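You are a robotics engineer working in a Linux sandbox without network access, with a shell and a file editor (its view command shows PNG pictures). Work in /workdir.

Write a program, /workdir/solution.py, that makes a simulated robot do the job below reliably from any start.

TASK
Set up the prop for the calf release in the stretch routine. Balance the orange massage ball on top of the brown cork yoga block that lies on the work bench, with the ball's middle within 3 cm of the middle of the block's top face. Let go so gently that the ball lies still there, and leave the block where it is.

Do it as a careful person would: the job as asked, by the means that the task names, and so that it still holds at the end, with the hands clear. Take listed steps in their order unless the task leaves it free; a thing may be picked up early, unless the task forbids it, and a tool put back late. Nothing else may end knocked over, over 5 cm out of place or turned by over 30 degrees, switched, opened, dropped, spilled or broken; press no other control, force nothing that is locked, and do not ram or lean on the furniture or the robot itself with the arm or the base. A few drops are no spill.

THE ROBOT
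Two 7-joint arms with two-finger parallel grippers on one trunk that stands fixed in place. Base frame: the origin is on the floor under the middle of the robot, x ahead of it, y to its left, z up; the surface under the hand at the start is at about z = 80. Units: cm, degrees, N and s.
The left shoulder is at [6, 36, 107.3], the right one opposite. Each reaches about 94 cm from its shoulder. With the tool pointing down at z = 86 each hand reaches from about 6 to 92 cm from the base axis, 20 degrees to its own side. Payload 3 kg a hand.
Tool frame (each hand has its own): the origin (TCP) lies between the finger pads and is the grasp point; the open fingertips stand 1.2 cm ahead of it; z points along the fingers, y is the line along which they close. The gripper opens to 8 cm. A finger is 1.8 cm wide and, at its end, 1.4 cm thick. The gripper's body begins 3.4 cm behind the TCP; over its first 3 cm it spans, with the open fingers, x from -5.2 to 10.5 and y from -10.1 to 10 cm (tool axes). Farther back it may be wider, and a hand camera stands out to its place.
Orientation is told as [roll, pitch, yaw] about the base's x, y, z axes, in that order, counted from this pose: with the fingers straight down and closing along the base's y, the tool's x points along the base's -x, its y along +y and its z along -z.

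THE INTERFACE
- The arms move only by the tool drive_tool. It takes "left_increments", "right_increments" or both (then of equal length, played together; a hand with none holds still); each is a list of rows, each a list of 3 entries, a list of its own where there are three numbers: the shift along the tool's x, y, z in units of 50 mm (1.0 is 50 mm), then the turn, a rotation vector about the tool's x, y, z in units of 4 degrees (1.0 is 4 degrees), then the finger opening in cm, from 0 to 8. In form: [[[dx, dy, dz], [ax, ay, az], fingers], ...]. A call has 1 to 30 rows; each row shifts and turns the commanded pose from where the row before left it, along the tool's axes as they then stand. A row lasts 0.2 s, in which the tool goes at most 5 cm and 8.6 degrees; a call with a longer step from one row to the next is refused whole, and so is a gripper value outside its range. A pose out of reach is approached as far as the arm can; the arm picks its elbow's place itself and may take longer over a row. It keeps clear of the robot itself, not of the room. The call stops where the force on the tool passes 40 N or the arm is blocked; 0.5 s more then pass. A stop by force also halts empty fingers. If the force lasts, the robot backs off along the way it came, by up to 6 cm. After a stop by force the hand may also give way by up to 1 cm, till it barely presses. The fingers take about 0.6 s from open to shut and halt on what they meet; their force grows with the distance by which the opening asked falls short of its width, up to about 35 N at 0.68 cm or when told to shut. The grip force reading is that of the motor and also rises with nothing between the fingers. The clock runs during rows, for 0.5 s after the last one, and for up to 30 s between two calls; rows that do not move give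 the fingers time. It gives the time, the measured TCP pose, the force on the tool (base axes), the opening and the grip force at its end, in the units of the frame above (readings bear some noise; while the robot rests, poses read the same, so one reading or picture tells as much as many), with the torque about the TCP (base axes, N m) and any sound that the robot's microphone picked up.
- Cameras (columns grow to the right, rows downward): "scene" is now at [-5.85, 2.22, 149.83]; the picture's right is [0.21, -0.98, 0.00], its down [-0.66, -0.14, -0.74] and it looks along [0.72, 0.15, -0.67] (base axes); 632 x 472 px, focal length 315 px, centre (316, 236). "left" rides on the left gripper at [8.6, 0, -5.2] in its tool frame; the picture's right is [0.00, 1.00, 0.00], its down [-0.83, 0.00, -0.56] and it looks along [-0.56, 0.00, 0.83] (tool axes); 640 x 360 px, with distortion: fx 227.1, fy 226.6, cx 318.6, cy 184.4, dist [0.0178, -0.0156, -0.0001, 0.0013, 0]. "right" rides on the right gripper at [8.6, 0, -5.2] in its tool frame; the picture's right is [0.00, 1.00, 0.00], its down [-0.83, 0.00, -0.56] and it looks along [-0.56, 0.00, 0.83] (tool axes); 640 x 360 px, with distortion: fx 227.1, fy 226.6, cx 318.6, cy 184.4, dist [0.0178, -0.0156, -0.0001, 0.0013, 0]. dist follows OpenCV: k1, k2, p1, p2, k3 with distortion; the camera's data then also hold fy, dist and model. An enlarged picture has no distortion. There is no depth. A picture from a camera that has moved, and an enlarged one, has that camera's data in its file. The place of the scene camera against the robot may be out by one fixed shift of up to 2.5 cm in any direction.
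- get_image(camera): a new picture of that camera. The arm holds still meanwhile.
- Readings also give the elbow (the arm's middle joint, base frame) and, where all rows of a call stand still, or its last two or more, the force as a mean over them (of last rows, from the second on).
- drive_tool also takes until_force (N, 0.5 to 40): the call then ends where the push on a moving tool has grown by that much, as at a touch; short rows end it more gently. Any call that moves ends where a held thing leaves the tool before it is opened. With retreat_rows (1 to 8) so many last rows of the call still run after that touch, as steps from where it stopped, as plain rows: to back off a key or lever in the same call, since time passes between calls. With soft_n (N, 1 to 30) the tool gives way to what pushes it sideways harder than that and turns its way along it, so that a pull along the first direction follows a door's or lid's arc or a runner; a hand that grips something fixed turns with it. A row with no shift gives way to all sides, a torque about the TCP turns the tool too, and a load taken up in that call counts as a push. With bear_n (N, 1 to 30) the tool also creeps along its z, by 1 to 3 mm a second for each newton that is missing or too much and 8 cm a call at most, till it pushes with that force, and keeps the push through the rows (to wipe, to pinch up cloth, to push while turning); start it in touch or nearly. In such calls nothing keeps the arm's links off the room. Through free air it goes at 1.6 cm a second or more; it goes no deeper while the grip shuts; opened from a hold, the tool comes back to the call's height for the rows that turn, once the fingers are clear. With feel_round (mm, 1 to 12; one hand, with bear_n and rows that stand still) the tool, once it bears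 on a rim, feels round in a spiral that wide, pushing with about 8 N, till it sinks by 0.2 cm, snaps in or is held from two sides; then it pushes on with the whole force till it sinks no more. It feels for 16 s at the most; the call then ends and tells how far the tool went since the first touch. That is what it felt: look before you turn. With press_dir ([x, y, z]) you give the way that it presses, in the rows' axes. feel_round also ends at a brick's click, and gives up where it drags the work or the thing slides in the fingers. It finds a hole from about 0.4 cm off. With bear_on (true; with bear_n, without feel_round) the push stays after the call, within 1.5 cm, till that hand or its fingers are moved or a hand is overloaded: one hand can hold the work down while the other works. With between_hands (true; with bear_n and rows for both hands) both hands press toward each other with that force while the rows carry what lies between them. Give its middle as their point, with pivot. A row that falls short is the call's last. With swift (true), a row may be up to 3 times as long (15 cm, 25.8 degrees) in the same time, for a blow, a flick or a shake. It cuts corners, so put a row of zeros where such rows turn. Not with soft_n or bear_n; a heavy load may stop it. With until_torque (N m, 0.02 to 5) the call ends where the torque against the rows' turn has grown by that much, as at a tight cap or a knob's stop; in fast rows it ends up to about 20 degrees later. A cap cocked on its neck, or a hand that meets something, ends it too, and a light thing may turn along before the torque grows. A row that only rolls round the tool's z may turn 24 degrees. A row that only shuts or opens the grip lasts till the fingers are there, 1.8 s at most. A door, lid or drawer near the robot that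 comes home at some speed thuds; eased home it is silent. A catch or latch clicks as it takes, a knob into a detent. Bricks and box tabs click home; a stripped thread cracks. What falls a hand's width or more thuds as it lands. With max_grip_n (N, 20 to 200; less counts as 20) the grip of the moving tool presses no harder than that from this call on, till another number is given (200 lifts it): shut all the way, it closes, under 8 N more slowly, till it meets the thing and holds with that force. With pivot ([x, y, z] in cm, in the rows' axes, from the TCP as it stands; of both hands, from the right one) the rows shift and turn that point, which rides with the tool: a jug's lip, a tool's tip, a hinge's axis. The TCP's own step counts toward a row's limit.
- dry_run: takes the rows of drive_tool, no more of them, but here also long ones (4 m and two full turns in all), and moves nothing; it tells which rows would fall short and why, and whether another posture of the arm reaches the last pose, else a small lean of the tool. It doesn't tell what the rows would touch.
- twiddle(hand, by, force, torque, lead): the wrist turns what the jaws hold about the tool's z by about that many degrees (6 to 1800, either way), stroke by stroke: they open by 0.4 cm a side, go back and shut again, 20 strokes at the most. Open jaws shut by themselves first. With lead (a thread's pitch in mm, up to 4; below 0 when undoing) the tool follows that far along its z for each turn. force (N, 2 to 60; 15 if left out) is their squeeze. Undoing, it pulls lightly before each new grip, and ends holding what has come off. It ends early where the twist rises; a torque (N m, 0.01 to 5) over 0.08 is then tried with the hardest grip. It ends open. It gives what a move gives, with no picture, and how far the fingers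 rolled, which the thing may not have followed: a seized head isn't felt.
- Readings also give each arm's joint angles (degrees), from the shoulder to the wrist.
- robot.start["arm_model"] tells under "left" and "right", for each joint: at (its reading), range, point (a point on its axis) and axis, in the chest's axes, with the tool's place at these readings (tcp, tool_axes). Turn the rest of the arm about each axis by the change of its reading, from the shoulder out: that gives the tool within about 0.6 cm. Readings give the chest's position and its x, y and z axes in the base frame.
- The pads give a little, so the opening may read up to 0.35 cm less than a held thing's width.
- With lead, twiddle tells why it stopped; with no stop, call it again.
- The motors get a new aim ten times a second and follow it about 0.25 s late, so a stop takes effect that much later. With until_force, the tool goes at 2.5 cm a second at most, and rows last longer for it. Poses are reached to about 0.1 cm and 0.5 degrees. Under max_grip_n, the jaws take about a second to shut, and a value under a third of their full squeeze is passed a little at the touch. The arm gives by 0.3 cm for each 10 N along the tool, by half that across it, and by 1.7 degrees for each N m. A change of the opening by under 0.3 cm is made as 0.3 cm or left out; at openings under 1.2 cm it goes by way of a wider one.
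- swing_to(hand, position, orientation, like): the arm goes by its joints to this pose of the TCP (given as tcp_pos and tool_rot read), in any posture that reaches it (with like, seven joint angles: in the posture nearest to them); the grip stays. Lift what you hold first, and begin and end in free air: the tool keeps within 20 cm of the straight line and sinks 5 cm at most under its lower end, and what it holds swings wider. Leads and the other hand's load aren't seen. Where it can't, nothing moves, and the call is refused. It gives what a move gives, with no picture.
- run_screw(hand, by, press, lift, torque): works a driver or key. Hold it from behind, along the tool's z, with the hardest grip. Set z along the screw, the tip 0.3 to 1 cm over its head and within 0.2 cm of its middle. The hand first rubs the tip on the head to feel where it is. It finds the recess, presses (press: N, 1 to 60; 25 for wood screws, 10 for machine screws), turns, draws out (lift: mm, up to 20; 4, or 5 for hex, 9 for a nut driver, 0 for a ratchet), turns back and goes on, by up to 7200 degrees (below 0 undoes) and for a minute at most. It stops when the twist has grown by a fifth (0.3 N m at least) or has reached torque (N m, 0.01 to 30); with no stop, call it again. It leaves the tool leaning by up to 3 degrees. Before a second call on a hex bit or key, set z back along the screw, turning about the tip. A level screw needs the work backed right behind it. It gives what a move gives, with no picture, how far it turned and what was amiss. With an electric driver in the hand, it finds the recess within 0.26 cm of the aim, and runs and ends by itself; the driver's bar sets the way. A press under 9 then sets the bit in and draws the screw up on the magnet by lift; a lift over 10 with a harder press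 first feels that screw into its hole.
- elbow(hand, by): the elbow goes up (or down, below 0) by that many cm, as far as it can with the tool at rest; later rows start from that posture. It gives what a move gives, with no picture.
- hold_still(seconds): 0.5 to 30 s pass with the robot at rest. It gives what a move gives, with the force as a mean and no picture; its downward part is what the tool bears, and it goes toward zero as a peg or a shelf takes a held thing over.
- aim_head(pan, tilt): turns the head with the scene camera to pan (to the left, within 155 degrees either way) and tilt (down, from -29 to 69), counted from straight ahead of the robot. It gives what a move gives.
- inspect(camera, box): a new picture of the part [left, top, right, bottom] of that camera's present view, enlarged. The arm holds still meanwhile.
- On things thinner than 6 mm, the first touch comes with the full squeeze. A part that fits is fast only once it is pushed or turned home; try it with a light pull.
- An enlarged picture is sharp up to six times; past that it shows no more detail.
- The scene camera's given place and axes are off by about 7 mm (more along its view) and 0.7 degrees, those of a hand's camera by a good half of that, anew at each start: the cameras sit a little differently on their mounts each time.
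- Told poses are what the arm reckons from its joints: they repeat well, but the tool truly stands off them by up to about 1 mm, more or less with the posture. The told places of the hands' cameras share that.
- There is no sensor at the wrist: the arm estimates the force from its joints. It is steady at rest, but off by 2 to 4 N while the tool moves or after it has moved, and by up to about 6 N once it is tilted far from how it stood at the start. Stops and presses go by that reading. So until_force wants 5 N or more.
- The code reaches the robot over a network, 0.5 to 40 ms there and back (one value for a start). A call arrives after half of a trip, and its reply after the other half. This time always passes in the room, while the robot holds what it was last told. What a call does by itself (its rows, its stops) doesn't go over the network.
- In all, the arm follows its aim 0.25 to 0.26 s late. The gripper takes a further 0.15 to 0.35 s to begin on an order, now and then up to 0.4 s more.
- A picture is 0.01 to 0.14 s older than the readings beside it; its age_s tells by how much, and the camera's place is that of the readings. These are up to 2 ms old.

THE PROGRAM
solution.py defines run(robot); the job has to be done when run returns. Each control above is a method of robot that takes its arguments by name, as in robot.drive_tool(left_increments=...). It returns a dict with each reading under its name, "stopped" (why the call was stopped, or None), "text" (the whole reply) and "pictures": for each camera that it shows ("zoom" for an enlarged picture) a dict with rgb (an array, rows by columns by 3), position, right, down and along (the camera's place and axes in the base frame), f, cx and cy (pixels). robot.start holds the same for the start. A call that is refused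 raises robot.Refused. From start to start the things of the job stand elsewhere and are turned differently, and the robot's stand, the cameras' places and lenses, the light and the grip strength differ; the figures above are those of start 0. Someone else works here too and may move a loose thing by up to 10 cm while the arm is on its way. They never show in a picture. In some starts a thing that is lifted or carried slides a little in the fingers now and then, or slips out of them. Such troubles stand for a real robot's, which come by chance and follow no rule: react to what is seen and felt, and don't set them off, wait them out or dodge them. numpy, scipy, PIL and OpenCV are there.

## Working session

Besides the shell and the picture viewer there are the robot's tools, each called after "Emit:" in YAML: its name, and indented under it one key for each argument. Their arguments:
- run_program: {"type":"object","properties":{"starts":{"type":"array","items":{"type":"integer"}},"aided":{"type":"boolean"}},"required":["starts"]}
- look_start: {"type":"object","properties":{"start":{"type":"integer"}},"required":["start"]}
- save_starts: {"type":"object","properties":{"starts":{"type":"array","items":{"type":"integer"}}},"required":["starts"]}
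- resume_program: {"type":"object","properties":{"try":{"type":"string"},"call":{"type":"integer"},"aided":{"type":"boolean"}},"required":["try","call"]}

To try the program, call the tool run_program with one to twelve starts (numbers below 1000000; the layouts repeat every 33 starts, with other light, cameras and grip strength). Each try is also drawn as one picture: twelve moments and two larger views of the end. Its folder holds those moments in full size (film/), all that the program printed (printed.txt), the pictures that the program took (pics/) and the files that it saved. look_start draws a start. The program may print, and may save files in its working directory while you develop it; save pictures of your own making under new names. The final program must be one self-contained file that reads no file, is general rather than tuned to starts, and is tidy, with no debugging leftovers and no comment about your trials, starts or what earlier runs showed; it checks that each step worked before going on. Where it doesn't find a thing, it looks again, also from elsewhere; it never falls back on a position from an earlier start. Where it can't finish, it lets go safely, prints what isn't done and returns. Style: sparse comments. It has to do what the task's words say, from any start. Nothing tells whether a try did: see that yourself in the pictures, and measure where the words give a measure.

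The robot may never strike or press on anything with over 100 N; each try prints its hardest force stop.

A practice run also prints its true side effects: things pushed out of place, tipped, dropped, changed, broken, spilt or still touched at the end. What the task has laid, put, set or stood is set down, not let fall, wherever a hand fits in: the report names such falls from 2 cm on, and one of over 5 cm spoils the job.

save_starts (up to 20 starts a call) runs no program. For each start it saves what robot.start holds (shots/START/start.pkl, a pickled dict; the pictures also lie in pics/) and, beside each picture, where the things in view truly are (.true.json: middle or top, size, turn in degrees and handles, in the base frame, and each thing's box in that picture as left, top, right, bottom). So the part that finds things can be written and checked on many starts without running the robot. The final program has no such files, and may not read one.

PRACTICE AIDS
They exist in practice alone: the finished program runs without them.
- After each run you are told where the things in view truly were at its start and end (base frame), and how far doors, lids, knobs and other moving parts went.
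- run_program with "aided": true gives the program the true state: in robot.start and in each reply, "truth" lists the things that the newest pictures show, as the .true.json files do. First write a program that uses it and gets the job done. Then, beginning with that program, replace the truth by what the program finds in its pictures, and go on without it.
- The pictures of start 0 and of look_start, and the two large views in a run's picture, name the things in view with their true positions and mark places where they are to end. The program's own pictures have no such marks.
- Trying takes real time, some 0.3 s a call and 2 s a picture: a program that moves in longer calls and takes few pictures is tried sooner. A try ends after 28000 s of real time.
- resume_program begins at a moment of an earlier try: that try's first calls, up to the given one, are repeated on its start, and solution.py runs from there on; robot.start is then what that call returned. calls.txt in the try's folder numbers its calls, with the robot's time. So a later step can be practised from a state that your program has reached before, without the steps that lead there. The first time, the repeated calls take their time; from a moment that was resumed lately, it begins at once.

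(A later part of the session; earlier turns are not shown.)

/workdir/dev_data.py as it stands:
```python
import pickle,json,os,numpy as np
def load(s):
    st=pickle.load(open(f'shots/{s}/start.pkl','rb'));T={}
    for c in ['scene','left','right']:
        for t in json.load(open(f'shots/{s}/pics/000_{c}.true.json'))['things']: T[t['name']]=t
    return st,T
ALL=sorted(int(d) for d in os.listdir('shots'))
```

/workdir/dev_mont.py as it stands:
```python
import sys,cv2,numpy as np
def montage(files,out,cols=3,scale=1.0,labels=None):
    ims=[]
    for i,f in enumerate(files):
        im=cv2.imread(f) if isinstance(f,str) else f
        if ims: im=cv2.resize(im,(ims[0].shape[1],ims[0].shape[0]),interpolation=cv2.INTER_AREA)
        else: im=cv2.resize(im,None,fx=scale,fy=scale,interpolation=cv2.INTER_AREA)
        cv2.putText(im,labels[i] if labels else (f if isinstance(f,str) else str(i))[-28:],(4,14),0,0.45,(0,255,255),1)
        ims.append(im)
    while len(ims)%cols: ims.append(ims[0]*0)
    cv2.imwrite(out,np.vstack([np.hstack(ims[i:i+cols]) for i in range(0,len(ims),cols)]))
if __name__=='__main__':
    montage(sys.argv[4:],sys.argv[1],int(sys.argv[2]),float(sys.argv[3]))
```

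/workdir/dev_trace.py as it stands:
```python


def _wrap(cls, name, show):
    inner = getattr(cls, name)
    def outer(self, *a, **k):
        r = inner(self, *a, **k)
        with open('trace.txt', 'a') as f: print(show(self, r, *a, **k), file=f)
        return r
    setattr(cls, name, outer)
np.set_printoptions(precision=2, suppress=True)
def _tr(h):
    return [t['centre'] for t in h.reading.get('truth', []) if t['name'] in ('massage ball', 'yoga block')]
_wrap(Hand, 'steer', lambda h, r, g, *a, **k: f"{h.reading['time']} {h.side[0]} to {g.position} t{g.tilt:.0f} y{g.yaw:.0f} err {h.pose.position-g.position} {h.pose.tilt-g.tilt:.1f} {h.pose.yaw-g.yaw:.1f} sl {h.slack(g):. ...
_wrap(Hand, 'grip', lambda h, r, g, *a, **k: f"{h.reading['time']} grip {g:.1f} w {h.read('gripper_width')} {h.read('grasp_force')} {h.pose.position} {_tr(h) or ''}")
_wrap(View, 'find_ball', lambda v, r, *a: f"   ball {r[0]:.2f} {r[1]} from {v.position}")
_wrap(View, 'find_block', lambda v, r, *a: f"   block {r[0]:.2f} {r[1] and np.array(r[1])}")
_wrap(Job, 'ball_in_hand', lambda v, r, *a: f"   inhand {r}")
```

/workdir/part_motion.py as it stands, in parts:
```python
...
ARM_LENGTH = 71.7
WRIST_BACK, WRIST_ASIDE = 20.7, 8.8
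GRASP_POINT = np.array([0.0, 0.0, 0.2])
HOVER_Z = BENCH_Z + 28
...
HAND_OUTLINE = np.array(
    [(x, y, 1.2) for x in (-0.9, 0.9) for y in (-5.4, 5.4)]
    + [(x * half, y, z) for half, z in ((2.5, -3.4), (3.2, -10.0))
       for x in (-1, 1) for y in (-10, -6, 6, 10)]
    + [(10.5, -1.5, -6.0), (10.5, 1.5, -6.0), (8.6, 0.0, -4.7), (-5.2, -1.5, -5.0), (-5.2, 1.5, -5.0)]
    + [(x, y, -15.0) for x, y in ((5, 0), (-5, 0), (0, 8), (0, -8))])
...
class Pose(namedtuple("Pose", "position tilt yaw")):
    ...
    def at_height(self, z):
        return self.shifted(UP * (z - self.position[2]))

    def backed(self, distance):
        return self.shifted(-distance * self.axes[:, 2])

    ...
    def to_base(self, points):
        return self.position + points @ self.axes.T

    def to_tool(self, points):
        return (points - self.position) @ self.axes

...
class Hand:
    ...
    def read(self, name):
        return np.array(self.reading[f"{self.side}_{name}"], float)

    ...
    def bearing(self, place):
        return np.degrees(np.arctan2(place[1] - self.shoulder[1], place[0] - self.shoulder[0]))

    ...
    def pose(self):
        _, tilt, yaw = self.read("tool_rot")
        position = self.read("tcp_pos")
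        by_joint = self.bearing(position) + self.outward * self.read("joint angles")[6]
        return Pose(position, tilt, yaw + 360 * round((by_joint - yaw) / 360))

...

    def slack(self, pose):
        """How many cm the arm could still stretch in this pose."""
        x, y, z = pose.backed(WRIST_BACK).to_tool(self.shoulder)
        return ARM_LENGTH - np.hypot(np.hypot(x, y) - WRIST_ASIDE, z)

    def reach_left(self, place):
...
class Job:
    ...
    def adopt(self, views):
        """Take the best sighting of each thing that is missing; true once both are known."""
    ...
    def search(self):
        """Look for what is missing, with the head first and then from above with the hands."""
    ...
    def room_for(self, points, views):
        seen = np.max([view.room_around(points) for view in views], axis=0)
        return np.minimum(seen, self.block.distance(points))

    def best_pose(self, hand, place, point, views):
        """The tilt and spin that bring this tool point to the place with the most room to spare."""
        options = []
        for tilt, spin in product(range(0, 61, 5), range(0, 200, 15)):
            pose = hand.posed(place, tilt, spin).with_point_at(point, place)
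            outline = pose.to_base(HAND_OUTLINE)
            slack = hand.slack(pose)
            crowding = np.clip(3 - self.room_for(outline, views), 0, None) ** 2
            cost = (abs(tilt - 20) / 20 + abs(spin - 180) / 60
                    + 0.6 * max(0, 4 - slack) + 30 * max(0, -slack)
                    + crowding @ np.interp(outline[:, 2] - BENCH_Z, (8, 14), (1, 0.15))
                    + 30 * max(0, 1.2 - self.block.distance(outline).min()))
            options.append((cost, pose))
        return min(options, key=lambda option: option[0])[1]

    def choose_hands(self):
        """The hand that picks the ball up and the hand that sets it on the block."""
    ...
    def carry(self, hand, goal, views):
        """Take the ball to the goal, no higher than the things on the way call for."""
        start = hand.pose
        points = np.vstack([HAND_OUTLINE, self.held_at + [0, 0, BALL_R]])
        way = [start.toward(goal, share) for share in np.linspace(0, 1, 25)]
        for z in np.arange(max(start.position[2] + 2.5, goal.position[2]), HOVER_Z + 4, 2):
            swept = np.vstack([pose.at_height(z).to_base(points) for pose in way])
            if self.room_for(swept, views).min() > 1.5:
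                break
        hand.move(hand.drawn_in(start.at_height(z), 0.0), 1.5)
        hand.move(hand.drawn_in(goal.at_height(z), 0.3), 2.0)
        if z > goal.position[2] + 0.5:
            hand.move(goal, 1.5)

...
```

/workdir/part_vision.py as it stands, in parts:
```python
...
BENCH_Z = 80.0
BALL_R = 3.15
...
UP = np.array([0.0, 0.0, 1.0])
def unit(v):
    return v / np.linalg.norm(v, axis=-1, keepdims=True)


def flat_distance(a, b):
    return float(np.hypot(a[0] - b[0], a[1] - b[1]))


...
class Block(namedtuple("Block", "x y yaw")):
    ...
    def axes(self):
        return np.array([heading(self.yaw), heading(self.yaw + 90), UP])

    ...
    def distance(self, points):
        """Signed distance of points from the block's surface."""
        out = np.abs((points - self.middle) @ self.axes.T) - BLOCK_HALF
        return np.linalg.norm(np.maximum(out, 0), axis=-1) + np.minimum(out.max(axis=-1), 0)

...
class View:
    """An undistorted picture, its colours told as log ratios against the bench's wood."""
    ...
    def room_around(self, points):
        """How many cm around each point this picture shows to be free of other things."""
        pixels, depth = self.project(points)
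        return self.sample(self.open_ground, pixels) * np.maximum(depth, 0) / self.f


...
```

```bash
cd /workdir; ls runs/006_start23; sed 's/, \[84.6, 7.2, 83.8\]//; s/stopped in row.*changed[a-z ;]*/TOUCH /' runs/006_start23/trace.txt | head -48; tail -22 runs/006_start1/trace.txt | sed 's/, \[93.6, 9.1, 83.8\]//; s/stopped in row.*changed[a-z ;]*/TOUCH /'
```

```text
calls.txt
film
film.png
pics
printed.txt
solution.py
trace.txt
   block 0.60 [ 84.62   6.49 178.58]
   block 0.44 [ 83.82   5.55 177.32]
   block 0.77 [ 84.79   7.16 177.51]
   ball 1.00 [ 94.57 -10.11  83.15] from [ -4.17  -0.65 153.48]
   ball 1.00 [ 92.98 -10.4   83.15] from [ 39.2  -26.66 118.72]
   ball 0.00 None from [ 42.24  16.22 110.34]
1.9 l to [ 50.86  16.15 114.  ] t0 y0 err [-0.04  0.    0.03] 0.0 0.0 sl 23.0 w 7.99 F [1.7 0.7 1. ] J [ 18 -12   5 122   1  70  23]  [[94.6, -9.9, 83.1]]
4.8 l to [ 41.98  49.99 118.  ] t10 y45 err [-0.    0.09 -0.08] 0.1 0.2 sl 25.2 w 7.99 F [0.4 0.6 0.4] J [ -4 -26 -16 127  -2  88  28]  [[94.6, -9.9, 83.1]]
12.1 r to [ 87.23 -12.1  108.  ] t30 y196 err [-0.04  0.04  0.05] 0.1 -0.3 sl 3.5 w 7.99 F [ 2.   0.  -1.5] J [   0   46   26   63  -24   45 -169]  [[94.6, -9.9, 83.1]]
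   block 0.50 [ 85.47   6.49 179.32]
   ball 1.00 [94.71 -9.71 83.15] from [ 91.88 -10.68 116.68]
14.2 r to [ 86.72 -14.22 108.  ] t60 y212 err [-0.02  0.09  0.  ] -0.3 0.7 sl 10.0 w 7.99 F [ 2.4  1.  -2.5] J [ -20   47   43   87  -27    0 -188]  [[94.6, -9.9, 83.1]]
16.5 r to [ 86.72 -14.22  88.07] t60 y212 err [ 0.1  -0.02 -0.08] 0.3 -0.1 sl 8.4 w 7.99 F [ 1.7  1.1 -1.2] J [ -11   66   31   80  -33  -15 -187]  [[94.6, -9.9, 83.1]]
   ball 1.00 [94.61 -9.75 83.15] from [ 86.6  -14.32  97.89]
18.1 r to [ 89.31 -12.65  86.3 ] t60 y212 err [-0.01 -0.02 -0.01] -0.1 0.1 sl 5.1 w 7.99 F [ 2.9  1.3 -2.4] J [  -9   75   34   68  -35  -10 -189]  [[94.6, -9.9, 83.1]]
21.0 r to [ 93.37 -10.16  83.55] t60 y212 err [ 0.03 -0.07 -0.03] 0.0 -0.0 sl -0.0 w 7.99 F [ 1.4  1.3 -2.9] J [   1   96   52   32  -32    7 -209]  [[94.6, -9.9, 83.1]]
   inhand [0.06 0.22 1.85]
22.9 grip 0.0 w 5.7 27.0 [ 93.37 -10.18  83.52] [[94.4, -9.6, 83.1]]
   inhand [ 0.04 -0.04  1.81]
24.5 r to [ 93.37 -10.18  86.75] t60 y212 err [ 0.05 -0.05  0.04] 0.0 0.1 sl 0.8 w 5.7 F [ 2.8  1.7 -4.8] J [  -4   89   49   42  -41    5 -196]  [[94.4, -9.7, 86.3]]
28.4 r to [ 65.3  -15.25  86.75] t20 y199 err [-0.06  0.03 -0.07] 0.3 -0.2 sl 24.0 w 5.7 F [ 0.4  0.5 -4. ] J [  -8   29   24  122  -38   14 -152]  [[65.8, -15.0, 85.6]]
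29.6 r to [ 65.3  -15.25  85.75] t20 y199 err [0.05 0.04 0.04] 0.1 -0.1 sl 23.9 w 5.7 F [ 1.4  0.4 -2.5] J [  -6   30   22  122  -39   13 -151]  [[65.9, -15.0, 84.7]]
   inhand [ 0.11 -0.03  1.95]
30.3 r to [ 65.19 -15.28  85.37] t20 y199 err [-0.08 -0.02 -0.01] -0.4 -0.1 sl 24.0 w 5.7 F [ 0.5 -0.3 -2.4] J [  -6   30   22  122  -39   13 -151]  [[65.7, -15.1, 84.2]]
34.4 r to [ 65.19 -15.28  83.17] t20 y199 err [0.05 0.06 0.84] 0.1 0.0 sl 23.7 w 5.7 F [ 0.5  0.9 -2.1] J [  -4   32   20  121  -41   11 -149] TOUCH [[65.8, -15.0, 82.9]]
35.3 r to [ 65.24 -15.22  84.11] t20 y199 err [-0.01  0.01 -0.02] 0.2 0.4 sl 23.8 w 5.7 F [ 0.9  0.1 -2.4] J [  -5   32   20  121  -41   11 -150]  [[65.8, -15.0, 83.0]]
36.5 grip 6.2 w 6.24 1.3 [ 65.24 -15.22  84.11] [[65.8, -15.0, 83.1]]
37.6 grip 6.7 w 6.75 0.0 [ 65.24 -15.22  84.11] [[65.8, -15.0, 83.1]]
38.9 grip 8.0 w 7.99 0.0 [ 65.24 -15.22  84.11] [[65.8, -15.0, 83.1]]
42.0 r to [ 62.63 -16.15  91.61] t20 y200 err [-0.02  0.05  0.02] -0.2 -0.2 sl 27.1 w 7.99 F [ 1.3  0.4 -1.7] J [ -16   19   32  129  -30   16 -158]  [[65.8, -15.0, 83.1]]
44.2 r to [ 62.61 -16.1  114.  ] t20 y199 err [-0.07  0.05  0.06] 0.0 0.0 sl 21.4 w 7.99 F [ 1.   0.3 -1.8] J [ -27   -5   46  119    5   45 -184]  [[65.8, -15.0, 83.1]]
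47.1 r to [ 41.98 -50.01 118.  ] t10 y159 err [ 0.05 -0.08 -0.03] 0.0 -0.1 sl 32.1 w 7.99 F [ 1.2  0.5 -0.6] J [ -40  -39   15  140   11   68 -190]  [[65.8, -15.0, 83.1]]
56.4 l to [ 61.46 -11.05 108.  ] t30 y-220 err [-0.07 -0.11  0.03] -0.2 0.1 sl 15.1 w 7.99 F [ 1.7 -0.3 -0.4] J [  25   19   17  103  -11   29 -173]  [[65.8, -15.0, 83.1]]
   block 0.80 [ 84.34   7.24 177.35]
   ball 1.00 [ 66.01 -14.82  83.15] from [ 65.2  -14.3  116.89]
58.1 l to [ 64.19 -13.28 108.  ] t15 y-220 err [-0.03 -0.04 -0.08] 0.2 -0.4 sl 6.6 w 7.99 F [ 0.6 -0.1 -0.5] J [  28   32   17   78  -11   57 -175]  [[65.8, -15.0, 83.1]]
60.2 l to [ 64.19 -13.28  92.04] t15 y-220 err [0.02 0.01 0.02] -0.1 0.2 sl 9.2 w 7.99 F [ 0.3 -1.7  0.3] J [  28   41   16   86  -15   40 -171]  [[65.8, -15.0, 83.1]]
   ball 1.00 [ 66.   -14.87  83.15] from [ 69.66 -17.69  99.34]
61.8 l to [ 64.88 -13.92  88.66] t15 y-220 err [ 0.01 -0.    0.06] 0.2 0.1 sl 8.4 w 7.99 F [ 1.4 -0.8 -0.9] J [  30   46   13   84  -15   37 -172]  [[65.8, -15.0, 83.1]]
64.7 l to [ 65.97 -14.84  83.34] t15 y-220 err [-0.04 -0.01 -0.01] 0.1 -0.4 sl 6.6 w 7.99 F [ 0.  -0.6 -0.4] J [  31   54   12   77  -16   35 -172]  [[65.8, -15.0, 83.1]]
   inhand [-0.08  0.04  0.27]
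66.6 grip 0.0 w 5.75 26.4 [ 65.92 -14.84  83.33] [[65.9, -14.9, 83.1]]
   inhand [-0.03 -0.19  0.25]
71.4 l to [ 65.92 -14.84 110.75] t15 y-221 err [ 0.11  0.   -0.02] -0.2 0.1 sl 3.6 w 5.75 F [ 1.9  0.7 -3. ] J [  30   38   17   64  -11   65 -176]  [[66.0, -14.8, 110.5]]
75.1 l to [ 79.65   8.97 110.75] t30 y-200 err [-0.06  0.07 -0.02] 0.2 0.1 sl 8.9 w 5.75 F [ 0.4 -0.4 -1.9] J [  12   28    9   86   -7   37 -176]  [[79.7, 9.0, 110.5]]
78.1 l to [79.65  8.97 96.75] t30 y-200 err [ 0.   -0.07  0.07] 0.3 0.1 sl 11.1 w 5.75 F [ 1.  -1.8 -2.7] J [  13   37    8   92  -11   21 -173]  [[79.7, 8.9, 96.6]]
   inhand [-0.06 -0.19  0.26]
   block 0.61 [ 84.2    7.5  177.39]
26.6 l to [ 57.66 -30.42 110.75] t20 y-232 err [0.01 0.01 0.01] 0.0 0.0 sl -0.0 w 5.74 F [ 1.   1.3 -2.5] J [  40   58   35   34  -32   73 -173]  [[57.6, -30.4, 110.5]]
32.7 l to [ 89.38  10.09 110.75] t30 y-197 err [ 0.02 -0.01 -0.14] 0.1 -0.0 sl 0.3 w 5.74 F [-0.7 -0.2 -1.8] J [   6   56   28   41  -26   57 -173]  [[89.4, 10.1, 110.3]]
35.6 l to [89.85  9.94 96.75] t30 y-197 err [-0.02  0.03  0.  ] -0.3 0.1 sl 1.8 w 5.74 F [ 0.1  0.8 -1.4] J [   4   61   25   53  -29   41 -169]  [[89.8, 10.0, 96.5]]
   inhand [-0.25 -0.32  0.5 ]
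   block 0.47 [ 93.49   9.75 152.32]
37.8 l to [93.32  9.82 92.44] t50 y-197 err [-0.01  0.02 -0.04] 0.1 -0.2 sl 1.5 w 5.74 F [-0.5  0.9 -1.7] J [   6   70   17   50  -36   12 -161]  [[93.3, 9.8, 92.1]]
   inhand [-0.06 -0.3   0.42]
38.7 l to [93.27  9.86 91.74] t50 y-197 err [-0.01  0.02  0.04] 0.1 0.4 sl 1.5 w 5.74 F [ 0.   0.7 -1.7] J [   7   71   16   50  -36   12 -159]  [[93.3, 9.9, 91.5]]
42.7 l to [93.27  9.86 89.54] t50 y-197 err [0.04 0.03 1.24] 0.1 0.4 sl 1.2 w 5.74 F [-1.2  0.1 -0.7] J [   7   72   16   48  -36   12 -160] TOUCH [[93.3, 9.9, 90.5]]
43.8 l to [93.31  9.89 90.88] t50 y-196 err [-0.01 -0.02 -0.05] -0.1 -0.5 sl 1.4 w 5.74 F [-1.1  0.1 -2.8] J [   7   72   17   49  -36   12 -160]  [[93.3, 9.9, 90.6]]
46.0 grip 6.2 w 5.89 22.0 [93.3   9.91 90.74] [[93.3, 9.9, 90.6]]
47.6 grip 6.7 w 6.65 0.0 [93.29  9.9  90.85] [[93.3, 9.9, 90.7]]
48.7 grip 8.0 w 7.94 0.0 [93.29  9.9  90.85] [[93.3, 9.9, 90.7]]
51.8 l to [87.43 11.68 96.  ] t50 y-197 err [-0.05 -0.05  0.05] 0.1 0.0 sl 8.0 w 7.94 F [ 0.1  0.8 -0.9] J [   6   50    9   79  -41    2 -147]  [[93.3, 9.9, 90.7]]
53.4 l to [ 87.38  11.63 108.  ] t50 y-197 err [-0.02 -0.05 -0.07] -0.1 0.0 sl 7.8 w 7.94 F [-0.2  1.  -1.4] J [  -1   41   22   79  -37   13 -156]  [[93.3, 9.9, 90.7]]
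54.9 l to [ 87.58  11.55 108.  ] t30 y-197 err [ 0.05  0.04 -0.01] 0.2 0.1 sl 3.0 w 7.94 F [ 0.4 -0.4 -0.7] J [  -1   48   30   61  -28   47 -169]  [[93.3, 9.9, 90.7]]
   block 0.67 [ 93.93   9.62 150.54]
   ball 1.00 [93.61 10.29 90.75] from [ 92.36  10.25 116.88]
   block 0.67 [ 93.93   9.62 150.54]
   ball 1.00 [93.59 10.32 90.75] from [ 92.35  10.26 116.9 ]
60.0 l to [ 87.63  11.59 114.  ] t30 y-197 err [0.01 0.02 0.05] 0.0 -0.3 sl 1.5 w 7.94 F [ 0.1  0.7 -0.6] J [   1   48   30   51  -27   55 -171]  [[93.3, 9.9, 90.7]]
63.9 l to [ 41.99  50.01 118.  ] t10 y-159 err [-0.05 -0.07  0.09] -0.1 -0.0 sl 32.1 w 7.94 F [ 0.9 -0.4 -0.1] J [ -32  -38    8  141    6   68 -185]  [[93.3, 9.9, 90.7]]
```

View /workdir/runs/006_start23/film.png

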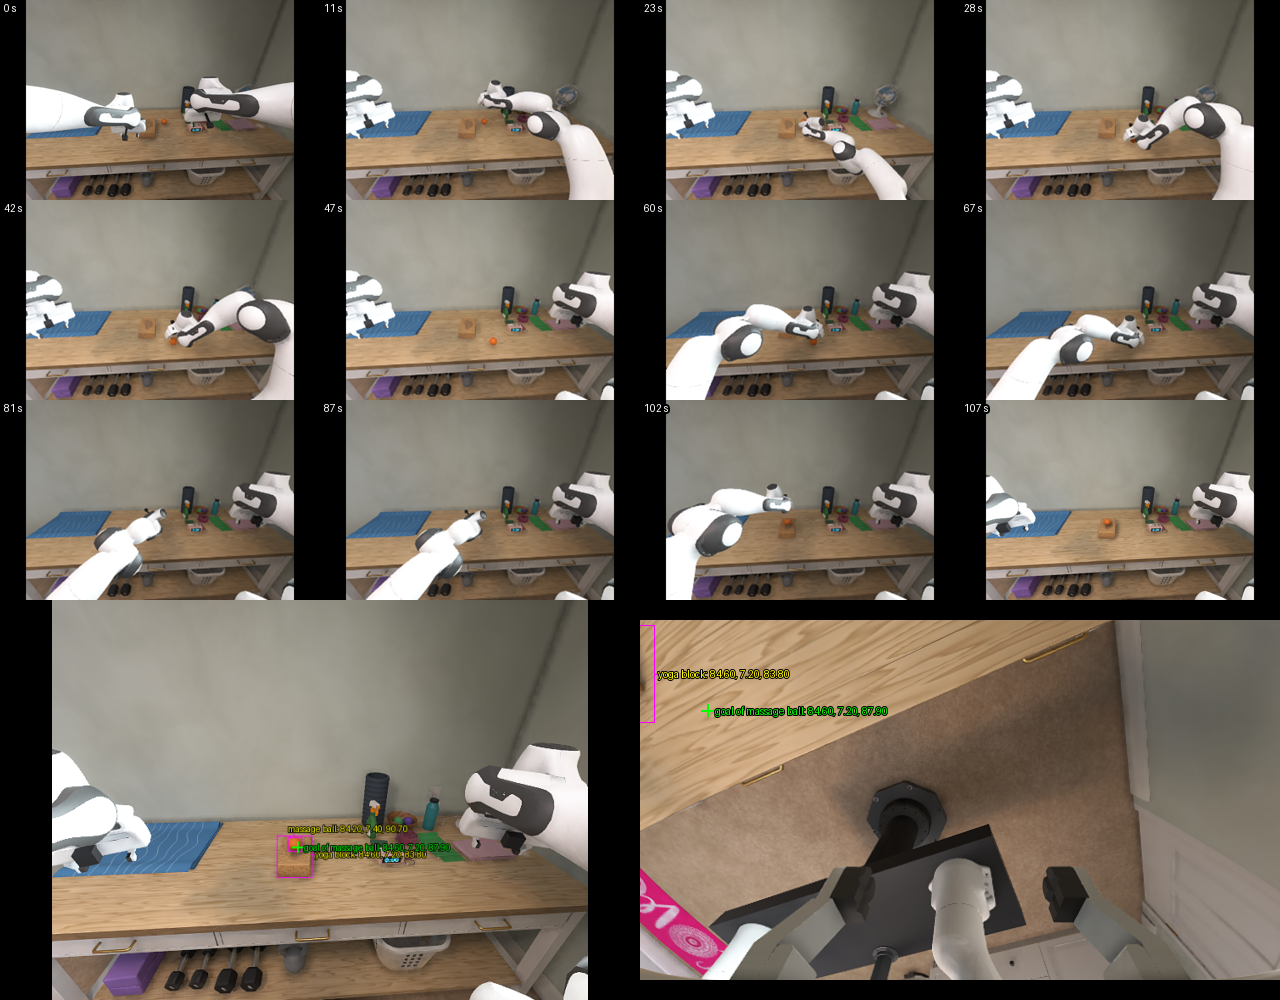

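```bash
cd /workdir; cat > dev_fk.py <<'E'
import re,sys,pickle,numpy as np
from scipy.spatial.transform import Rotation as Rot
M=pickle.load(open('shots/0/start.pkl','rb'))['arm_model']
def fk(side,J):
    m=M[side];P=np.array(m['point']+[m['tcp']]);A=np.array(m['axis'])
    for i in range(7):
        R=Rot.from_rotvec(A[i]*np.radians(J[i]-m['at'][i]))
        P[i+1:]=R.apply(P[i+1:]-P[i])+P[i]
        if i<6:A[i+1:]=R.apply(A[i+1:])
    return P+[0,0,107.3],A
def low(f):
    best=(999,)
    for l in open(f):
        m=re.search(r'^(\S+) ([lr]) to .* J \[(.*?)\]',l)
        if m:
            side={'l':'left','r':'right'}[m[2]];J=[float(x) for x in m[3].split()]
            P,A=fk(side,J);a=A[5]*(-1 if side=='left' else 1)
            z=min(P[5][2]+a[2]*e for e in(-4.4,12))-5*np.hypot(a[0],a[1])
            best=min(best,(round(float(z),1),m[1],side,P[5].round().tolist()))
    return best
if __name__=='__main__':
    for f in sys.argv[1:]: print(f,low(f))
E
python3 dev_fk.py runs/006*/trace.txt
cat > dev_pic.py <<'E'
import json,cv2,numpy as np
def pic(f):
    p=json.load(open(f[:-3]+'json'));p['rgb']=cv2.imread(f)[...,::-1];return p
E
python3 - <<'E'
from part_vision import *
from dev_pic import pic
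from dev_mont import montage
import glob
fs=sorted(glob.glob('runs/006_start23/pics/*.png'));f1=sorted(glob.glob('runs/006_start1/pics/*.png'))
ims=[]
sel=[fs[0],fs[3],fs[6],fs[8],fs[12],f1[3]]
for f in sel:
    v=View(pic(f));im=cv2.imread(f);m=v.open_ground==0;im[m]=im[m]*0.5+np.array([127,0,127]);ims.append(im)
montage(ims,'pics/m1.jpg',3,0.8,[f[-26:] for f in sel])
E
```

```text
runs/006_start1/trace.txt (89.8, '43.8', 'left', [74.0, 18.0, 98.0])
runs/006_start23/trace.txt (80.5, '21.0', 'right', [72.0, -18.0, 87.0])
```

View /workdir/pics/m1.jpg

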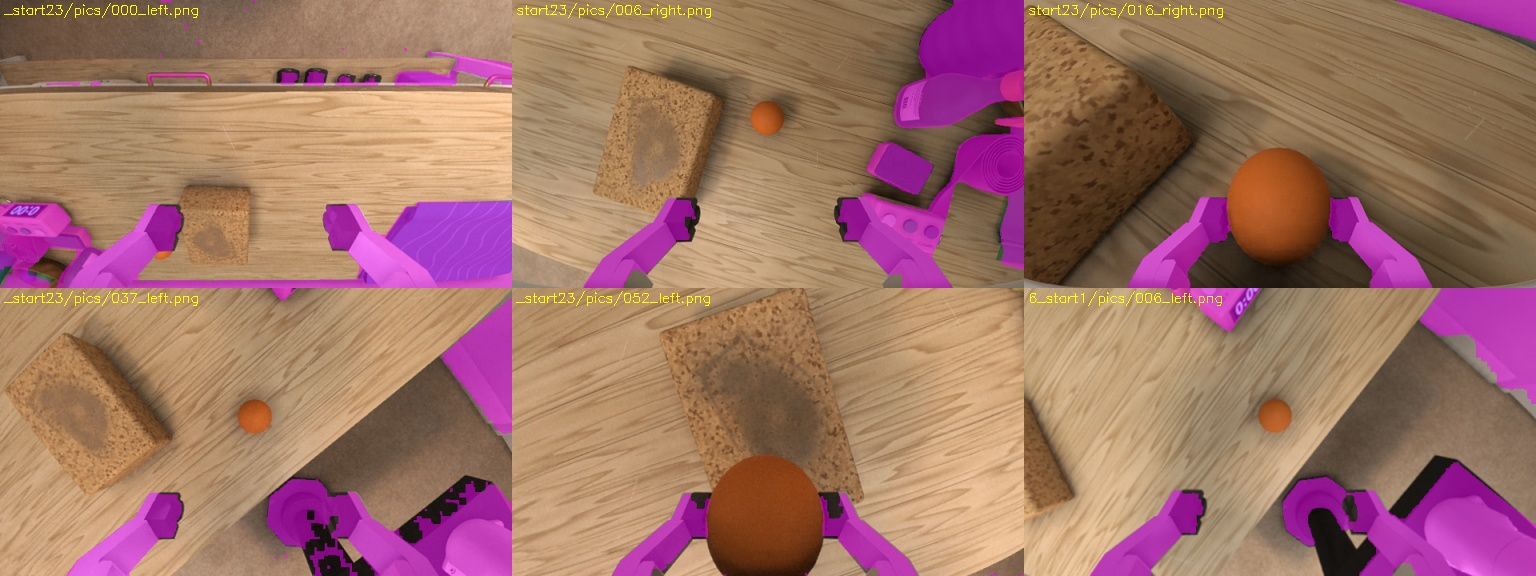

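```bash
cd /workdir; python3 - <<'E'
s=open('part_motion.py').read()
s=s.replace('''    def slack(self, pose):
        """How many cm the arm could still stretch in this pose."""
        x, y, z = pose.backed(WRIST_BACK).to_tool(self.shoulder)
        return ARM_LENGTH - np.hypot(np.hypot(x, y) - WRIST_ASIDE, z)
''','''    def wrist(self, pose):
        """The wrist joint's middle and its axis, which points to the robot's other side."""
        flange = pose.backed(WRIST_BACK)
        aside = pose.axes @ unit(flange.to_tool(self.shoulder) * [1, 1, 0])
        return (flange.position + WRIST_ASIDE * aside,
                self.outward * np.cross(aside, pose.axes[:, 2]))

    def slack(self, pose):
        """How many cm the arm could still stretch in this pose."""
        return ARM_LENGTH - np.linalg.norm(self.wrist(pose)[0] - self.shoulder)

    def outline(self, pose):
        """Points on the hand and on the underside of the wrist."""
        middle, axis = self.wrist(pose)
        housing = middle + np.outer(WRIST_SPAN, axis) - WRIST_RADIUS * UP
        return np.vstack([pose.to_base(HAND_OUTLINE), housing])
''')
s=s.replace("GRASP_POINT = ","WRIST_SPAN, WRIST_RADIUS = (-4.5, 4.0, 12.0), 5.0\nGRASP_POINT = ",1)
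s=s.replace('''        seen = np.max([view.room_around(points) for view in views], axis=0)
        return np.minimum(seen, self.block.distance(points))
''','''        """How far each point is from the block and from whatever else stands on the bench."""
        feet = points * [1, 1, 0] + BENCH_Z * UP
        seen = np.max([view.room_around(p) for view in views for p in (points, feet)], axis=0)
        return np.minimum(seen, self.block.distance(points))
''')
s=s.replace("range(0, 200, 15)","range(0, 191, 10)").replace("outline = pose.to_base(HAND_OUTLINE)\n","outline = hand.outline(pose)\n            gap = min(self.block.distance(outline).min(), outline[:, 2].min() - BENCH_Z)\n")
s=s.replace("30 * max(0, 1.2 - self.block.distance(outline).min()))","40 * max(0, 1.5 - gap))")
s=s.replace('''        points = np.vstack([HAND_OUTLINE, self.held_at + [0, 0, BALL_R]])
''','')
s=s.replace('''            swept = np.vstack([pose.at_height(z).to_base(points) for pose in way])
            if self.room_for(swept, views).min() > 1.5:
''','''            swept = np.vstack([hand.outline(pose.at_height(z)) for pose in way])
            balls = np.array([pose.at_height(z).to_base(self.held_at) for pose in way])
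            if min(self.room_for(swept, views).min(), self.room_for(balls, views).min() - BALL_R) > 1.5:
''')
open('part_motion.py','w').write(s)
E
cat part_vision.py part_motion.py dev_trace.py > solution.py; python3 - <<'E'
import os; os.chdir('/workdir')
from dev_data import *
exec(open('part_vision.py').read()+open('part_motion.py').read())
class R: pass
for s in ALL[:33]:
    st,T=load(s);r=R();r.start=st;j=Job(r);ok=j.adopt(j.overviews)
    e=(flat_distance(j.ball,T['massage ball']['centre']),flat_distance(j.block,T['yoga block']['centre']))
    j.ball=np.array(T['massage ball']['centre']);j.block=Block(*T['yoga block']['centre'][:2],T['yoga block']['yaw'])
    a,b=j.choose_hands();o=''
    for h,pl in((a,j.ball),(b,j.block.seat)):
        p=j.best_pose(h,pl,GRASP_POINT,j.overviews);ol=h.outline(p)
        o+=' | %s t%d s%.0f sl %.1f gap %.1f wr %.1f ax %.1f'%(h.side[0],p.tilt,(h.bearing(pl)-p.yaw)*h.outward,h.slack(p),j.room_for(ol,j.overviews).min(),ol[-3:,2].min(),h.wrist(p)[1][1])
    print(s,'%.1f %.1f'%e,o)
E
```

```text
0 0.5 3.3  | l t20 s180 sl 7.3 gap 6.5 wr 94.7 ax -0.7 | l t20 s180 sl 8.5 gap 1.9 wr 102.4 ax -1.0
1 0.2 1.2  | l t25 s180 sl 3.8 gap 2.6 wr 93.3 ax -0.6 | l t45 s180 sl 0.6 gap 1.8 wr 94.3 ax -1.0
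2 0.8 1.5  | r t45 s180 sl 3.7 gap 9.4 wr 86.7 ax 1.0 | l t45 s180 sl 2.9 gap 1.8 wr 94.3 ax -1.0
3 0.7 2.2  | r t20 s170 sl 26.7 gap 2.8 wr 93.9 ax 1.0 | r t20 s180 sl 12.6 gap 1.9 wr 102.4 ax 0.8
4 2.9 0.7  | l t20 s160 sl 20.5 gap 3.4 wr 93.3 ax -0.6 | l t20 s180 sl 13.9 gap 1.9 wr 102.4 ax -0.9
5 0.6 0.8  | l t20 s180 sl 14.2 gap 11.7 wr 94.7 ax -0.8 | l t35 s180 sl 4.3 gap 1.8 wr 97.8 ax -1.0
6 0.2 0.4  | l t20 s180 sl 13.6 gap 2.2 wr 94.7 ax -0.7 | l t20 s180 sl 14.7 gap 1.9 wr 102.4 ax -1.0
7 0.1 0.4  | l t20 s180 sl 4.0 gap 3.7 wr 94.7 ax -0.9 | l t20 s180 sl 8.6 gap 1.9 wr 102.4 ax -1.0
8 0.5 2.4  | l t20 s180 sl 6.8 gap 6.7 wr 94.7 ax -0.8 | l t30 s180 sl 4.6 gap 1.8 wr 99.4 ax -0.9
9 0.3 1.9  | r t20 s160 sl 19.8 gap 3.4 wr 93.3 ax 1.0 | l t45 s180 sl 0.7 gap 1.8 wr 94.3 ax -1.0
10 0.6 2.1  | l t20 s180 sl 26.3 gap 5.3 wr 94.7 ax -0.9 | l t20 s180 sl 8.1 gap 1.9 wr 102.4 ax -1.0
11 0.3 3.0  | l t20 s180 sl 10.1 gap 11.2 wr 94.7 ax -0.7 | l t40 s180 sl 4.2 gap 1.8 wr 96.1 ax -1.0
12 1.1 0.7  | l t40 s180 sl 3.5 gap 9.2 wr 88.5 ax -0.9 | l t20 s180 sl 16.5 gap 1.9 wr 102.4 ax -1.0
13 0.8 0.4  | r t20 s180 sl 42.7 gap 2.6 wr 94.7 ax 1.0 | r t20 s180 sl 11.5 gap 1.9 wr 102.4 ax 0.8
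14 0.4 1.4  | l t20 s180 sl 27.5 gap 3.1 wr 94.7 ax -0.8 | l t20 s180 sl 13.0 gap 1.9 wr 102.4 ax -1.0
15 0.7 0.1  | l t50 s110 sl 1.9 gap 1.4 wr 82.4 ax -0.4 | l t20 s180 sl 10.7 gap 1.9 wr 102.4 ax -0.9
16 0.4 0.3  | r t20 s180 sl 24.8 gap 4.2 wr 94.7 ax 1.0 | l t20 s180 sl 12.4 gap 1.9 wr 102.4 ax -1.0
17 0.7 1.5  | l t20 s180 sl 20.4 gap 7.9 wr 94.7 ax -0.9 | l t20 s180 sl 3.7 gap 1.9 wr 102.4 ax -1.0
18 0.2 0.6  | l t20 s180 sl 10.6 gap 14.4 wr 94.7 ax -0.8 | l t20 s180 sl 7.6 gap 1.9 wr 102.4 ax -1.0
19 0.3 2.7  | l t20 s180 sl 4.2 gap 4.8 wr 94.7 ax -0.6 | l t20 s180 sl 13.8 gap 1.9 wr 102.4 ax -1.0
20 0.1 3.7  | l t20 s80 sl 5.0 gap 3.8 wr 94.6 ax -0.9 | l t20 s180 sl 20.2 gap 1.9 wr 102.4 ax -1.0
21 2.4 0.5  | l t20 s180 sl 19.0 gap 2.9 wr 94.7 ax -0.7 | l t20 s180 sl 20.1 gap 1.9 wr 102.4 ax -0.9
22 0.4 3.4  | l t20 s180 sl 22.8 gap 2.5 wr 94.7 ax -0.8 | l t20 s180 sl 16.8 gap 1.9 wr 102.4 ax -1.0
23 1.7 0.2  | r t55 s190 sl -1.1 gap 1.0 wr 82.0 ax 0.9 | l t25 s180 sl 4.8 gap 1.9 wr 101.0 ax -0.9
24 0.2 1.3  | l t20 s180 sl 5.4 gap 6.9 wr 94.7 ax -0.7 | l t20 s180 sl 11.8 gap 1.9 wr 102.4 ax -1.0
25 0.6 0.7  | r t20 s180 sl 32.1 gap 8.3 wr 94.7 ax 1.0 | l t25 s180 sl 4.8 gap 1.9 wr 101.0 ax -1.0
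26 0.5 0.8  | r t25 s180 sl 4.7 gap 4.3 wr 93.3 ax 1.0 | r t35 s180 sl 3.9 gap 1.8 wr 97.8 ax 0.7
27 0.8 0.5  | r t20 s180 sl 25.9 gap 3.8 wr 94.7 ax 1.0 | l t20 s180 sl 8.2 gap 1.9 wr 102.4 ax -1.0
28 0.3 1.3  | l t20 s180 sl 16.1 gap 8.5 wr 94.7 ax -0.9 | l t45 s180 sl 3.9 gap 1.8 wr 94.3 ax -1.0
29 0.6 2.1  | l t20 s180 sl 21.2 gap 3.8 wr 94.7 ax -0.8 | l t20 s180 sl 11.3 gap 1.9 wr 102.4 ax -1.0
30 0.7 0.6  | l t20 s180 sl 18.1 gap 4.0 wr 94.7 ax -0.7 | l t20 s180 sl 5.2 gap 1.9 wr 102.4 ax -1.0
31 0.2 1.2  | l t20 s180 sl 15.0 gap 4.0 wr 94.7 ax -0.8 | l t45 s180 sl 0.4 gap 1.8 wr 94.3 ax -1.0
32 0.6 0.8  | l t20 s190 sl 33.6 gap 3.2 wr 94.5 ax -0.9 | l t35 s180 sl 3.7 gap 1.8 wr 97.8 ax -1.0
```

Emit:
run_program:
  starts: [2,3,9,12,15,20,25,29]
  aided: true

```text
start 2: the program ran to its end; ended at 98 s after 55 calls; force stops 0; side effects: none; picture: runs/007_start2/film.png
truly, at the start (base frame, cm): massage ball middle [89.7, -11.6, 83.1], turned -136.0 degrees; yoga block middle [92.9, 15.2, 83.8], turned 134.0 degrees; add key middle [83.1, -35.5, 85.9], slid to -0.0 (shut 0.0, open 0.2); start key middle [83.1, -39.5, 85.9], slid to -0.0 (shut 0.0, open 0.2); hold timer middle [82.5, -39.5, 82.9], turned -90.0 degrees; clear key middle [83.1, -43.5, 85.9], slid to -0.0 (shut 0.0, open 0.2)
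truly, at the end (base frame, cm): massage ball middle [92.9, 15.4, 90.7], turned -119.0 degrees; yoga block middle [92.9, 15.2, 83.8], turned 134.0 degrees
truly, parts that move: add key slides from 0 (shut) to 2 (open) mm: -0 at the start, -0 to -0 on the way, -0 at the end; start key slides from 0 (shut) to 2 (open) mm: -0 at the start, -0 to -0 on the way, -0 at the end; clear key slides from 0 (shut) to 2 (open) mm: -0 at the start, -0 to -0 on the way, -0 at the end; mat spray trigger turns from 0 (shut) to 20 (open) degrees: -0 at the start, -0 to -0 on the way, -0 at the end; middle bench drawer slides from 0 (shut) to 360 (open) mm: 0 at the start, 0 to 0 on the way, 0 at the end
The ball lies still, 0.2 cm from the middle of the block's top.

start 3: the program ran to its end; ended at 66 s after 32 calls; force stops 0; side effects: none; picture: runs/007_start3/film.png
truly, at the start (base frame, cm): massage ball middle [65.2, -28.3, 83.1], turned 6.0 degrees; yoga block middle [68.4, 4.6, 83.8], turned -53.0 degrees; add key middle [73.1, -35.5, 85.9], slid to -0.0 (shut 0.0, open 0.2); start key middle [73.1, -39.5, 85.9], slid to -0.0 (shut 0.0, open 0.2); hold timer middle [72.5, -39.5, 82.9], turned -90.0 degrees; clear key middle [73.1, -43.5, 85.9], slid to -0.0 (shut 0.0, open 0.2); strap ring middle [69.7, -49.5, 80.2], turned 0.0 degrees
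truly, at the end (base frame, cm): massage ball middle [67.6, 5.2, 90.7], turned 43.0 degrees; yoga block middle [68.4, 4.6, 83.8], turned -53.0 degrees
truly, parts that move: add key slides from 0 (shut) to 2 (open) mm: -0 at the start, -0 to -0 on the way, -0 at the end; start key slides from 0 (shut) to 2 (open) mm: -0 at the start, -0 to -0 on the way, -0 at the end; clear key slides from 0 (shut) to 2 (open) mm: -0 at the start, -0 to -0 on the way, -0 at the end; mat spray trigger turns from 0 (shut) to 20 (open) degrees: -0 at the start, -0 to -0 on the way, -0 at the end; middle bench drawer slides from 0 (shut) to 360 (open) mm: 0 at the start, 0 to 0 on the way, 0 at the end
The ball lies still, 1.0 cm from the middle of the block's top.

start 9: the program ran to its end; ended at 98 s after 55 calls; force stops 0; side effects: none; picture: runs/007_start9/film.png
truly, at the start (base frame, cm): massage ball middle [71.1, -23.1, 83.1], turned 79.0 degrees; yoga block middle [96.4, 21.7, 83.8], turned -18.0 degrees; add key middle [78.1, -35.5, 85.9], slid to -0.0 (shut 0.0, open 0.2); start key middle [78.1, -39.5, 85.9], slid to -0.0 (shut 0.0, open 0.2); hold timer middle [77.5, -39.5, 82.9], turned -90.0 degrees; clear key middle [78.1, -43.5, 85.9], slid to -0.0 (shut 0.0, open 0.2)
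truly, at the end (base frame, cm): massage ball middle [96.2, 22.2, 90.7], turned 146.0 degrees; yoga block middle [96.4, 21.7, 83.8], turned -18.0 degrees
truly, parts that move: add key slides from 0 (shut) to 2 (open) mm: -0 at the start, -0 to -0 on the way, -0 at the end; start key slides from 0 (shut) to 2 (open) mm: -0 at the start, -0 to -0 on the way, -0 at the end; clear key slides from 0 (shut) to 2 (open) mm: -0 at the start, -0 to -0 on the way, -0 at the end; mat spray trigger turns from 0 (shut) to 20 (open) degrees: -0 at the start, -0 to -0 on the way, -0 at the end; middle bench drawer slides from 0 (shut) to 360 (open) mm: 0 at the start, 0 to 0 on the way, 0 at the end
The ball lies still, 0.6 cm from the middle of the block's top.

start 12: the program ran to its end; ended at 55 s after 32 calls; force stops 0; side effects: none; picture: runs/007_start12/film.png
truly, at the start (base frame, cm): massage ball middle [86.0, 1.9, 83.1], turned 127.0 degrees; yoga block middle [76.6, 36.4, 83.8], turned -64.0 degrees
truly, at the end (base frame, cm): massage ball middle [76.4, 36.5, 90.7], turned 148.0 degrees; yoga block middle [76.6, 36.4, 83.8], turned -64.0 degrees
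truly, parts that move: add key slides from 0 (shut) to 2 (open) mm: -0 at the start, -0 to -0 on the way, -0 at the end; middle bench drawer slides from 0 (shut) to 360 (open) mm: 0 at the start, 0 to 0 on the way, 0 at the end; mat spray trigger turns from 0 (shut) to 20 (open) degrees: -0 at the start, -0 to -0 on the way, -0 at the end; start key slides from 0 (shut) to 2 (open) mm: -0 at the start, -0 to -0 on the way, -0 at the end; clear key slides from 0 (shut) to 2 (open) mm: -0 at the start, -0 to -0 on the way, -0 at the end
The ball lies still, 0.2 cm from the middle of the block's top.

start 15: the program ran to its end; ended at 55 s after 32 calls; force stops 0; side effects: none; picture: runs/007_start15/film.png
truly, at the start (base frame, cm): massage ball middle [77.1, -4.1, 83.1], turned -30.0 degrees; yoga block middle [78.5, 11.9, 83.8], turned -179.0 degrees; add key middle [83.1, -35.5, 85.9], slid to -0.0 (shut 0.0, open 0.2)
truly, at the end (base frame, cm): massage ball middle [77.7, 12.5, 90.7], turned -99.0 degrees; yoga block middle [78.5, 11.9, 83.8], turned -179.0 degrees
truly, parts that move: add key slides from 0 (shut) to 2 (open) mm: -0 at the start, -0 to -0 on the way, -0 at the end; middle bench drawer slides from 0 (shut) to 360 (open) mm: 0 at the start, 0 to 0 on the way, 0 at the end; start key slides from 0 (shut) to 2 (open) mm: -0 at the start, -0 to -0 on the way, -0 at the end; mat spray trigger turns from 0 (shut) to 20 (open) degrees: -0 at the start, -0 to -0 on the way, -0 at the end; clear key slides from 0 (shut) to 2 (open) mm: -0 at the start, -0 to -0 on the way, -0 at the end
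The ball lies still, 1.2 cm from the middle of the block's top.

start 20: the program ran to its end; ended at 57 s after 32 calls; force stops 0; side effects: none; picture: runs/007_start20/film.png
truly, at the start (base frame, cm): massage ball middle [76.0, 12.6, 83.1], turned 145.0 degrees; yoga block middle [72.7, 30.3, 83.8], turned 23.0 degrees; add key middle [78.1, -35.5, 85.9], slid to -0.0 (shut 0.0, open 0.2); middle bench drawer middle [70.0, 0.0, 66.8], slid to 0.0 (shut 0.0, open 36.0); start key middle [78.1, -39.5, 85.9], slid to -0.0 (shut 0.0, open 0.2); mat spray trigger middle [96.0, -36.9, 98.0], turned to -0.0 degrees (shut 0.0, open 20.0)
truly, at the end (base frame, cm): massage ball middle [72.7, 30.5, 90.7], turned 68.0 degrees; yoga block middle [72.7, 30.3, 83.8], turned 23.0 degrees
truly, parts that move: add key slides from 0 (shut) to 2 (open) mm: -0 at the start, -0 to -0 on the way, -0 at the end; middle bench drawer slides from 0 (shut) to 360 (open) mm: 0 at the start, 0 to 0 on the way, 0 at the end; start key slides from 0 (shut) to 2 (open) mm: -0 at the start, -0 to -0 on the way, -0 at the end; mat spray trigger turns from 0 (shut) to 20 (open) degrees: -0 at the start, -0 to -0 on the way, -0 at the end
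The ball lies still, 0.3 cm from the middle of the block's top.

start 25: the program ran to its end; ended at 97 s after 54 calls; force stops 0; side effects: none; picture: runs/007_start25/film.png
truly, at the start (base frame, cm): massage ball middle [60.1, -40.3, 83.1], turned -80.0 degrees; yoga block middle [86.1, 11.9, 83.8], turned -42.0 degrees; add key middle [83.1, -40.5, 85.9], slid to -0.0 (shut 0.0, open 0.2); start key middle [83.1, -44.5, 85.9], slid to -0.0 (shut 0.0, open 0.2); clear key middle [83.1, -48.5, 85.9], slid to -0.0 (shut 0.0, open 0.2); hold timer middle [82.5, -44.5, 82.9], turned -90.0 degrees; strap ring middle [79.7, -54.5, 80.2], turned 0.0 degrees
truly, at the end (base frame, cm): massage ball middle [85.9, 12.0, 90.7], turned -33.0 degrees; yoga block middle [86.1, 11.9, 83.8], turned -42.0 degrees
truly, parts that move: add key slides from 0 (shut) to 2 (open) mm: -0 at the start, -0 to -0 on the way, -0 at the end; start key slides from 0 (shut) to 2 (open) mm: -0 at the start, -0 to -0 on the way, -0 at the end; clear key slides from 0 (shut) to 2 (open) mm: -0 at the start, -0 to -0 on the way, -0 at the end; mat spray trigger turns from 0 (shut) to 20 (open) degrees: -0 at the start, -0 to -0 on the way, -0 at the end; middle bench drawer slides from 0 (shut) to 360 (open) mm: 0 at the start, 0 to 0 on the way, 0 at the end
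The ball lies still, 0.2 cm from the middle of the block's top.

start 29: the program ran to its end; ended at 56 s after 32 calls; force stops 0; side effects: none; picture: runs/007_start29/film.png
truly, at the start (base frame, cm): massage ball middle [56.4, -5.6, 83.1], turned 138.0 degrees; yoga block middle [78.2, 12.7, 83.8], turned -48.0 degrees; mat spray trigger middle [71.0, -21.9, 98.0], turned to -0.0 degrees (shut 0.0, open 20.0); add key middle [53.1, -20.5, 85.9], slid to -0.0 (shut 0.0, open 0.2); start key middle [53.1, -24.5, 85.9], slid to -0.0 (shut 0.0, open 0.2); clear key middle [53.1, -28.5, 85.9], slid to -0.0 (shut 0.0, open 0.2); hold timer middle [52.5, -24.5, 82.9], turned -90.0 degrees; sponge middle [62.5, -22.5, 81.6]; mat spray middle [74.0, -21.5, 91.2], turned 8.0 degrees; strap ring middle [49.7, -34.5, 80.2], turned 0.0 degrees; stretch strap middle [68.1, -39.9, 81.9], its own corners [[51.8, -36.5, 80.2], [71.1, -42.0, 80.1], [71.1, -42.0, 84.1], [51.8, -32.5, 80.2]], 21% lying open; foam roller middle [88.0, -26.0, 96.5], turned 0.0 degrees
truly, at the end (base frame, cm): massage ball middle [77.7, 13.6, 90.7], turned 160.0 degrees; yoga block middle [78.2, 12.7, 83.8], turned -48.0 degrees; clear key middle [53.1, -28.5, 85.9], slid to -0.0 (shut 0.0, open 0.2); strap ring middle [49.7, -34.5, 80.2], turned 0.0 degrees; start key middle [53.1, -24.5, 85.9], slid to -0.0 (shut 0.0, open 0.2); resistance band middle [62.6, -55.4, 80.2], its own corners [[49.7, -63.5, 80.0], [69.0, -59.5, 80.5], [68.4, -47.8, 80.3], [49.1, -51.7, 80.0]], 29% lying open; flask cap middle [80.5, -59.5, 99.5], turned 0.0 degrees; hold timer middle [52.5, -24.5, 82.9], turned -90.0 degrees; mat spray trigger middle [71.0, -21.9, 98.0], turned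 to -0.0 degrees (shut 0.0, open 20.0)
truly, parts that move: mat spray trigger turns from 0 (shut) to 20 (open) degrees: -0 at the start, -0 to -0 on the way, -0 at the end; add key slides from 0 (shut) to 2 (open) mm: -0 at the start, -0 to -0 on the way, -0 at the end; start key slides from 0 (shut) to 2 (open) mm: -0 at the start, -0 to -0 on the way, -0 at the end; clear key slides from 0 (shut) to 2 (open) mm: -0 at the start, -0 to -0 on the way, -0 at the end; middle bench drawer slides from 0 (shut) to 360 (open) mm: 0 at the start, 0 to 0 on the way, 0 at the end
The ball lies still, 0.3 cm from the middle of the block's top.
```

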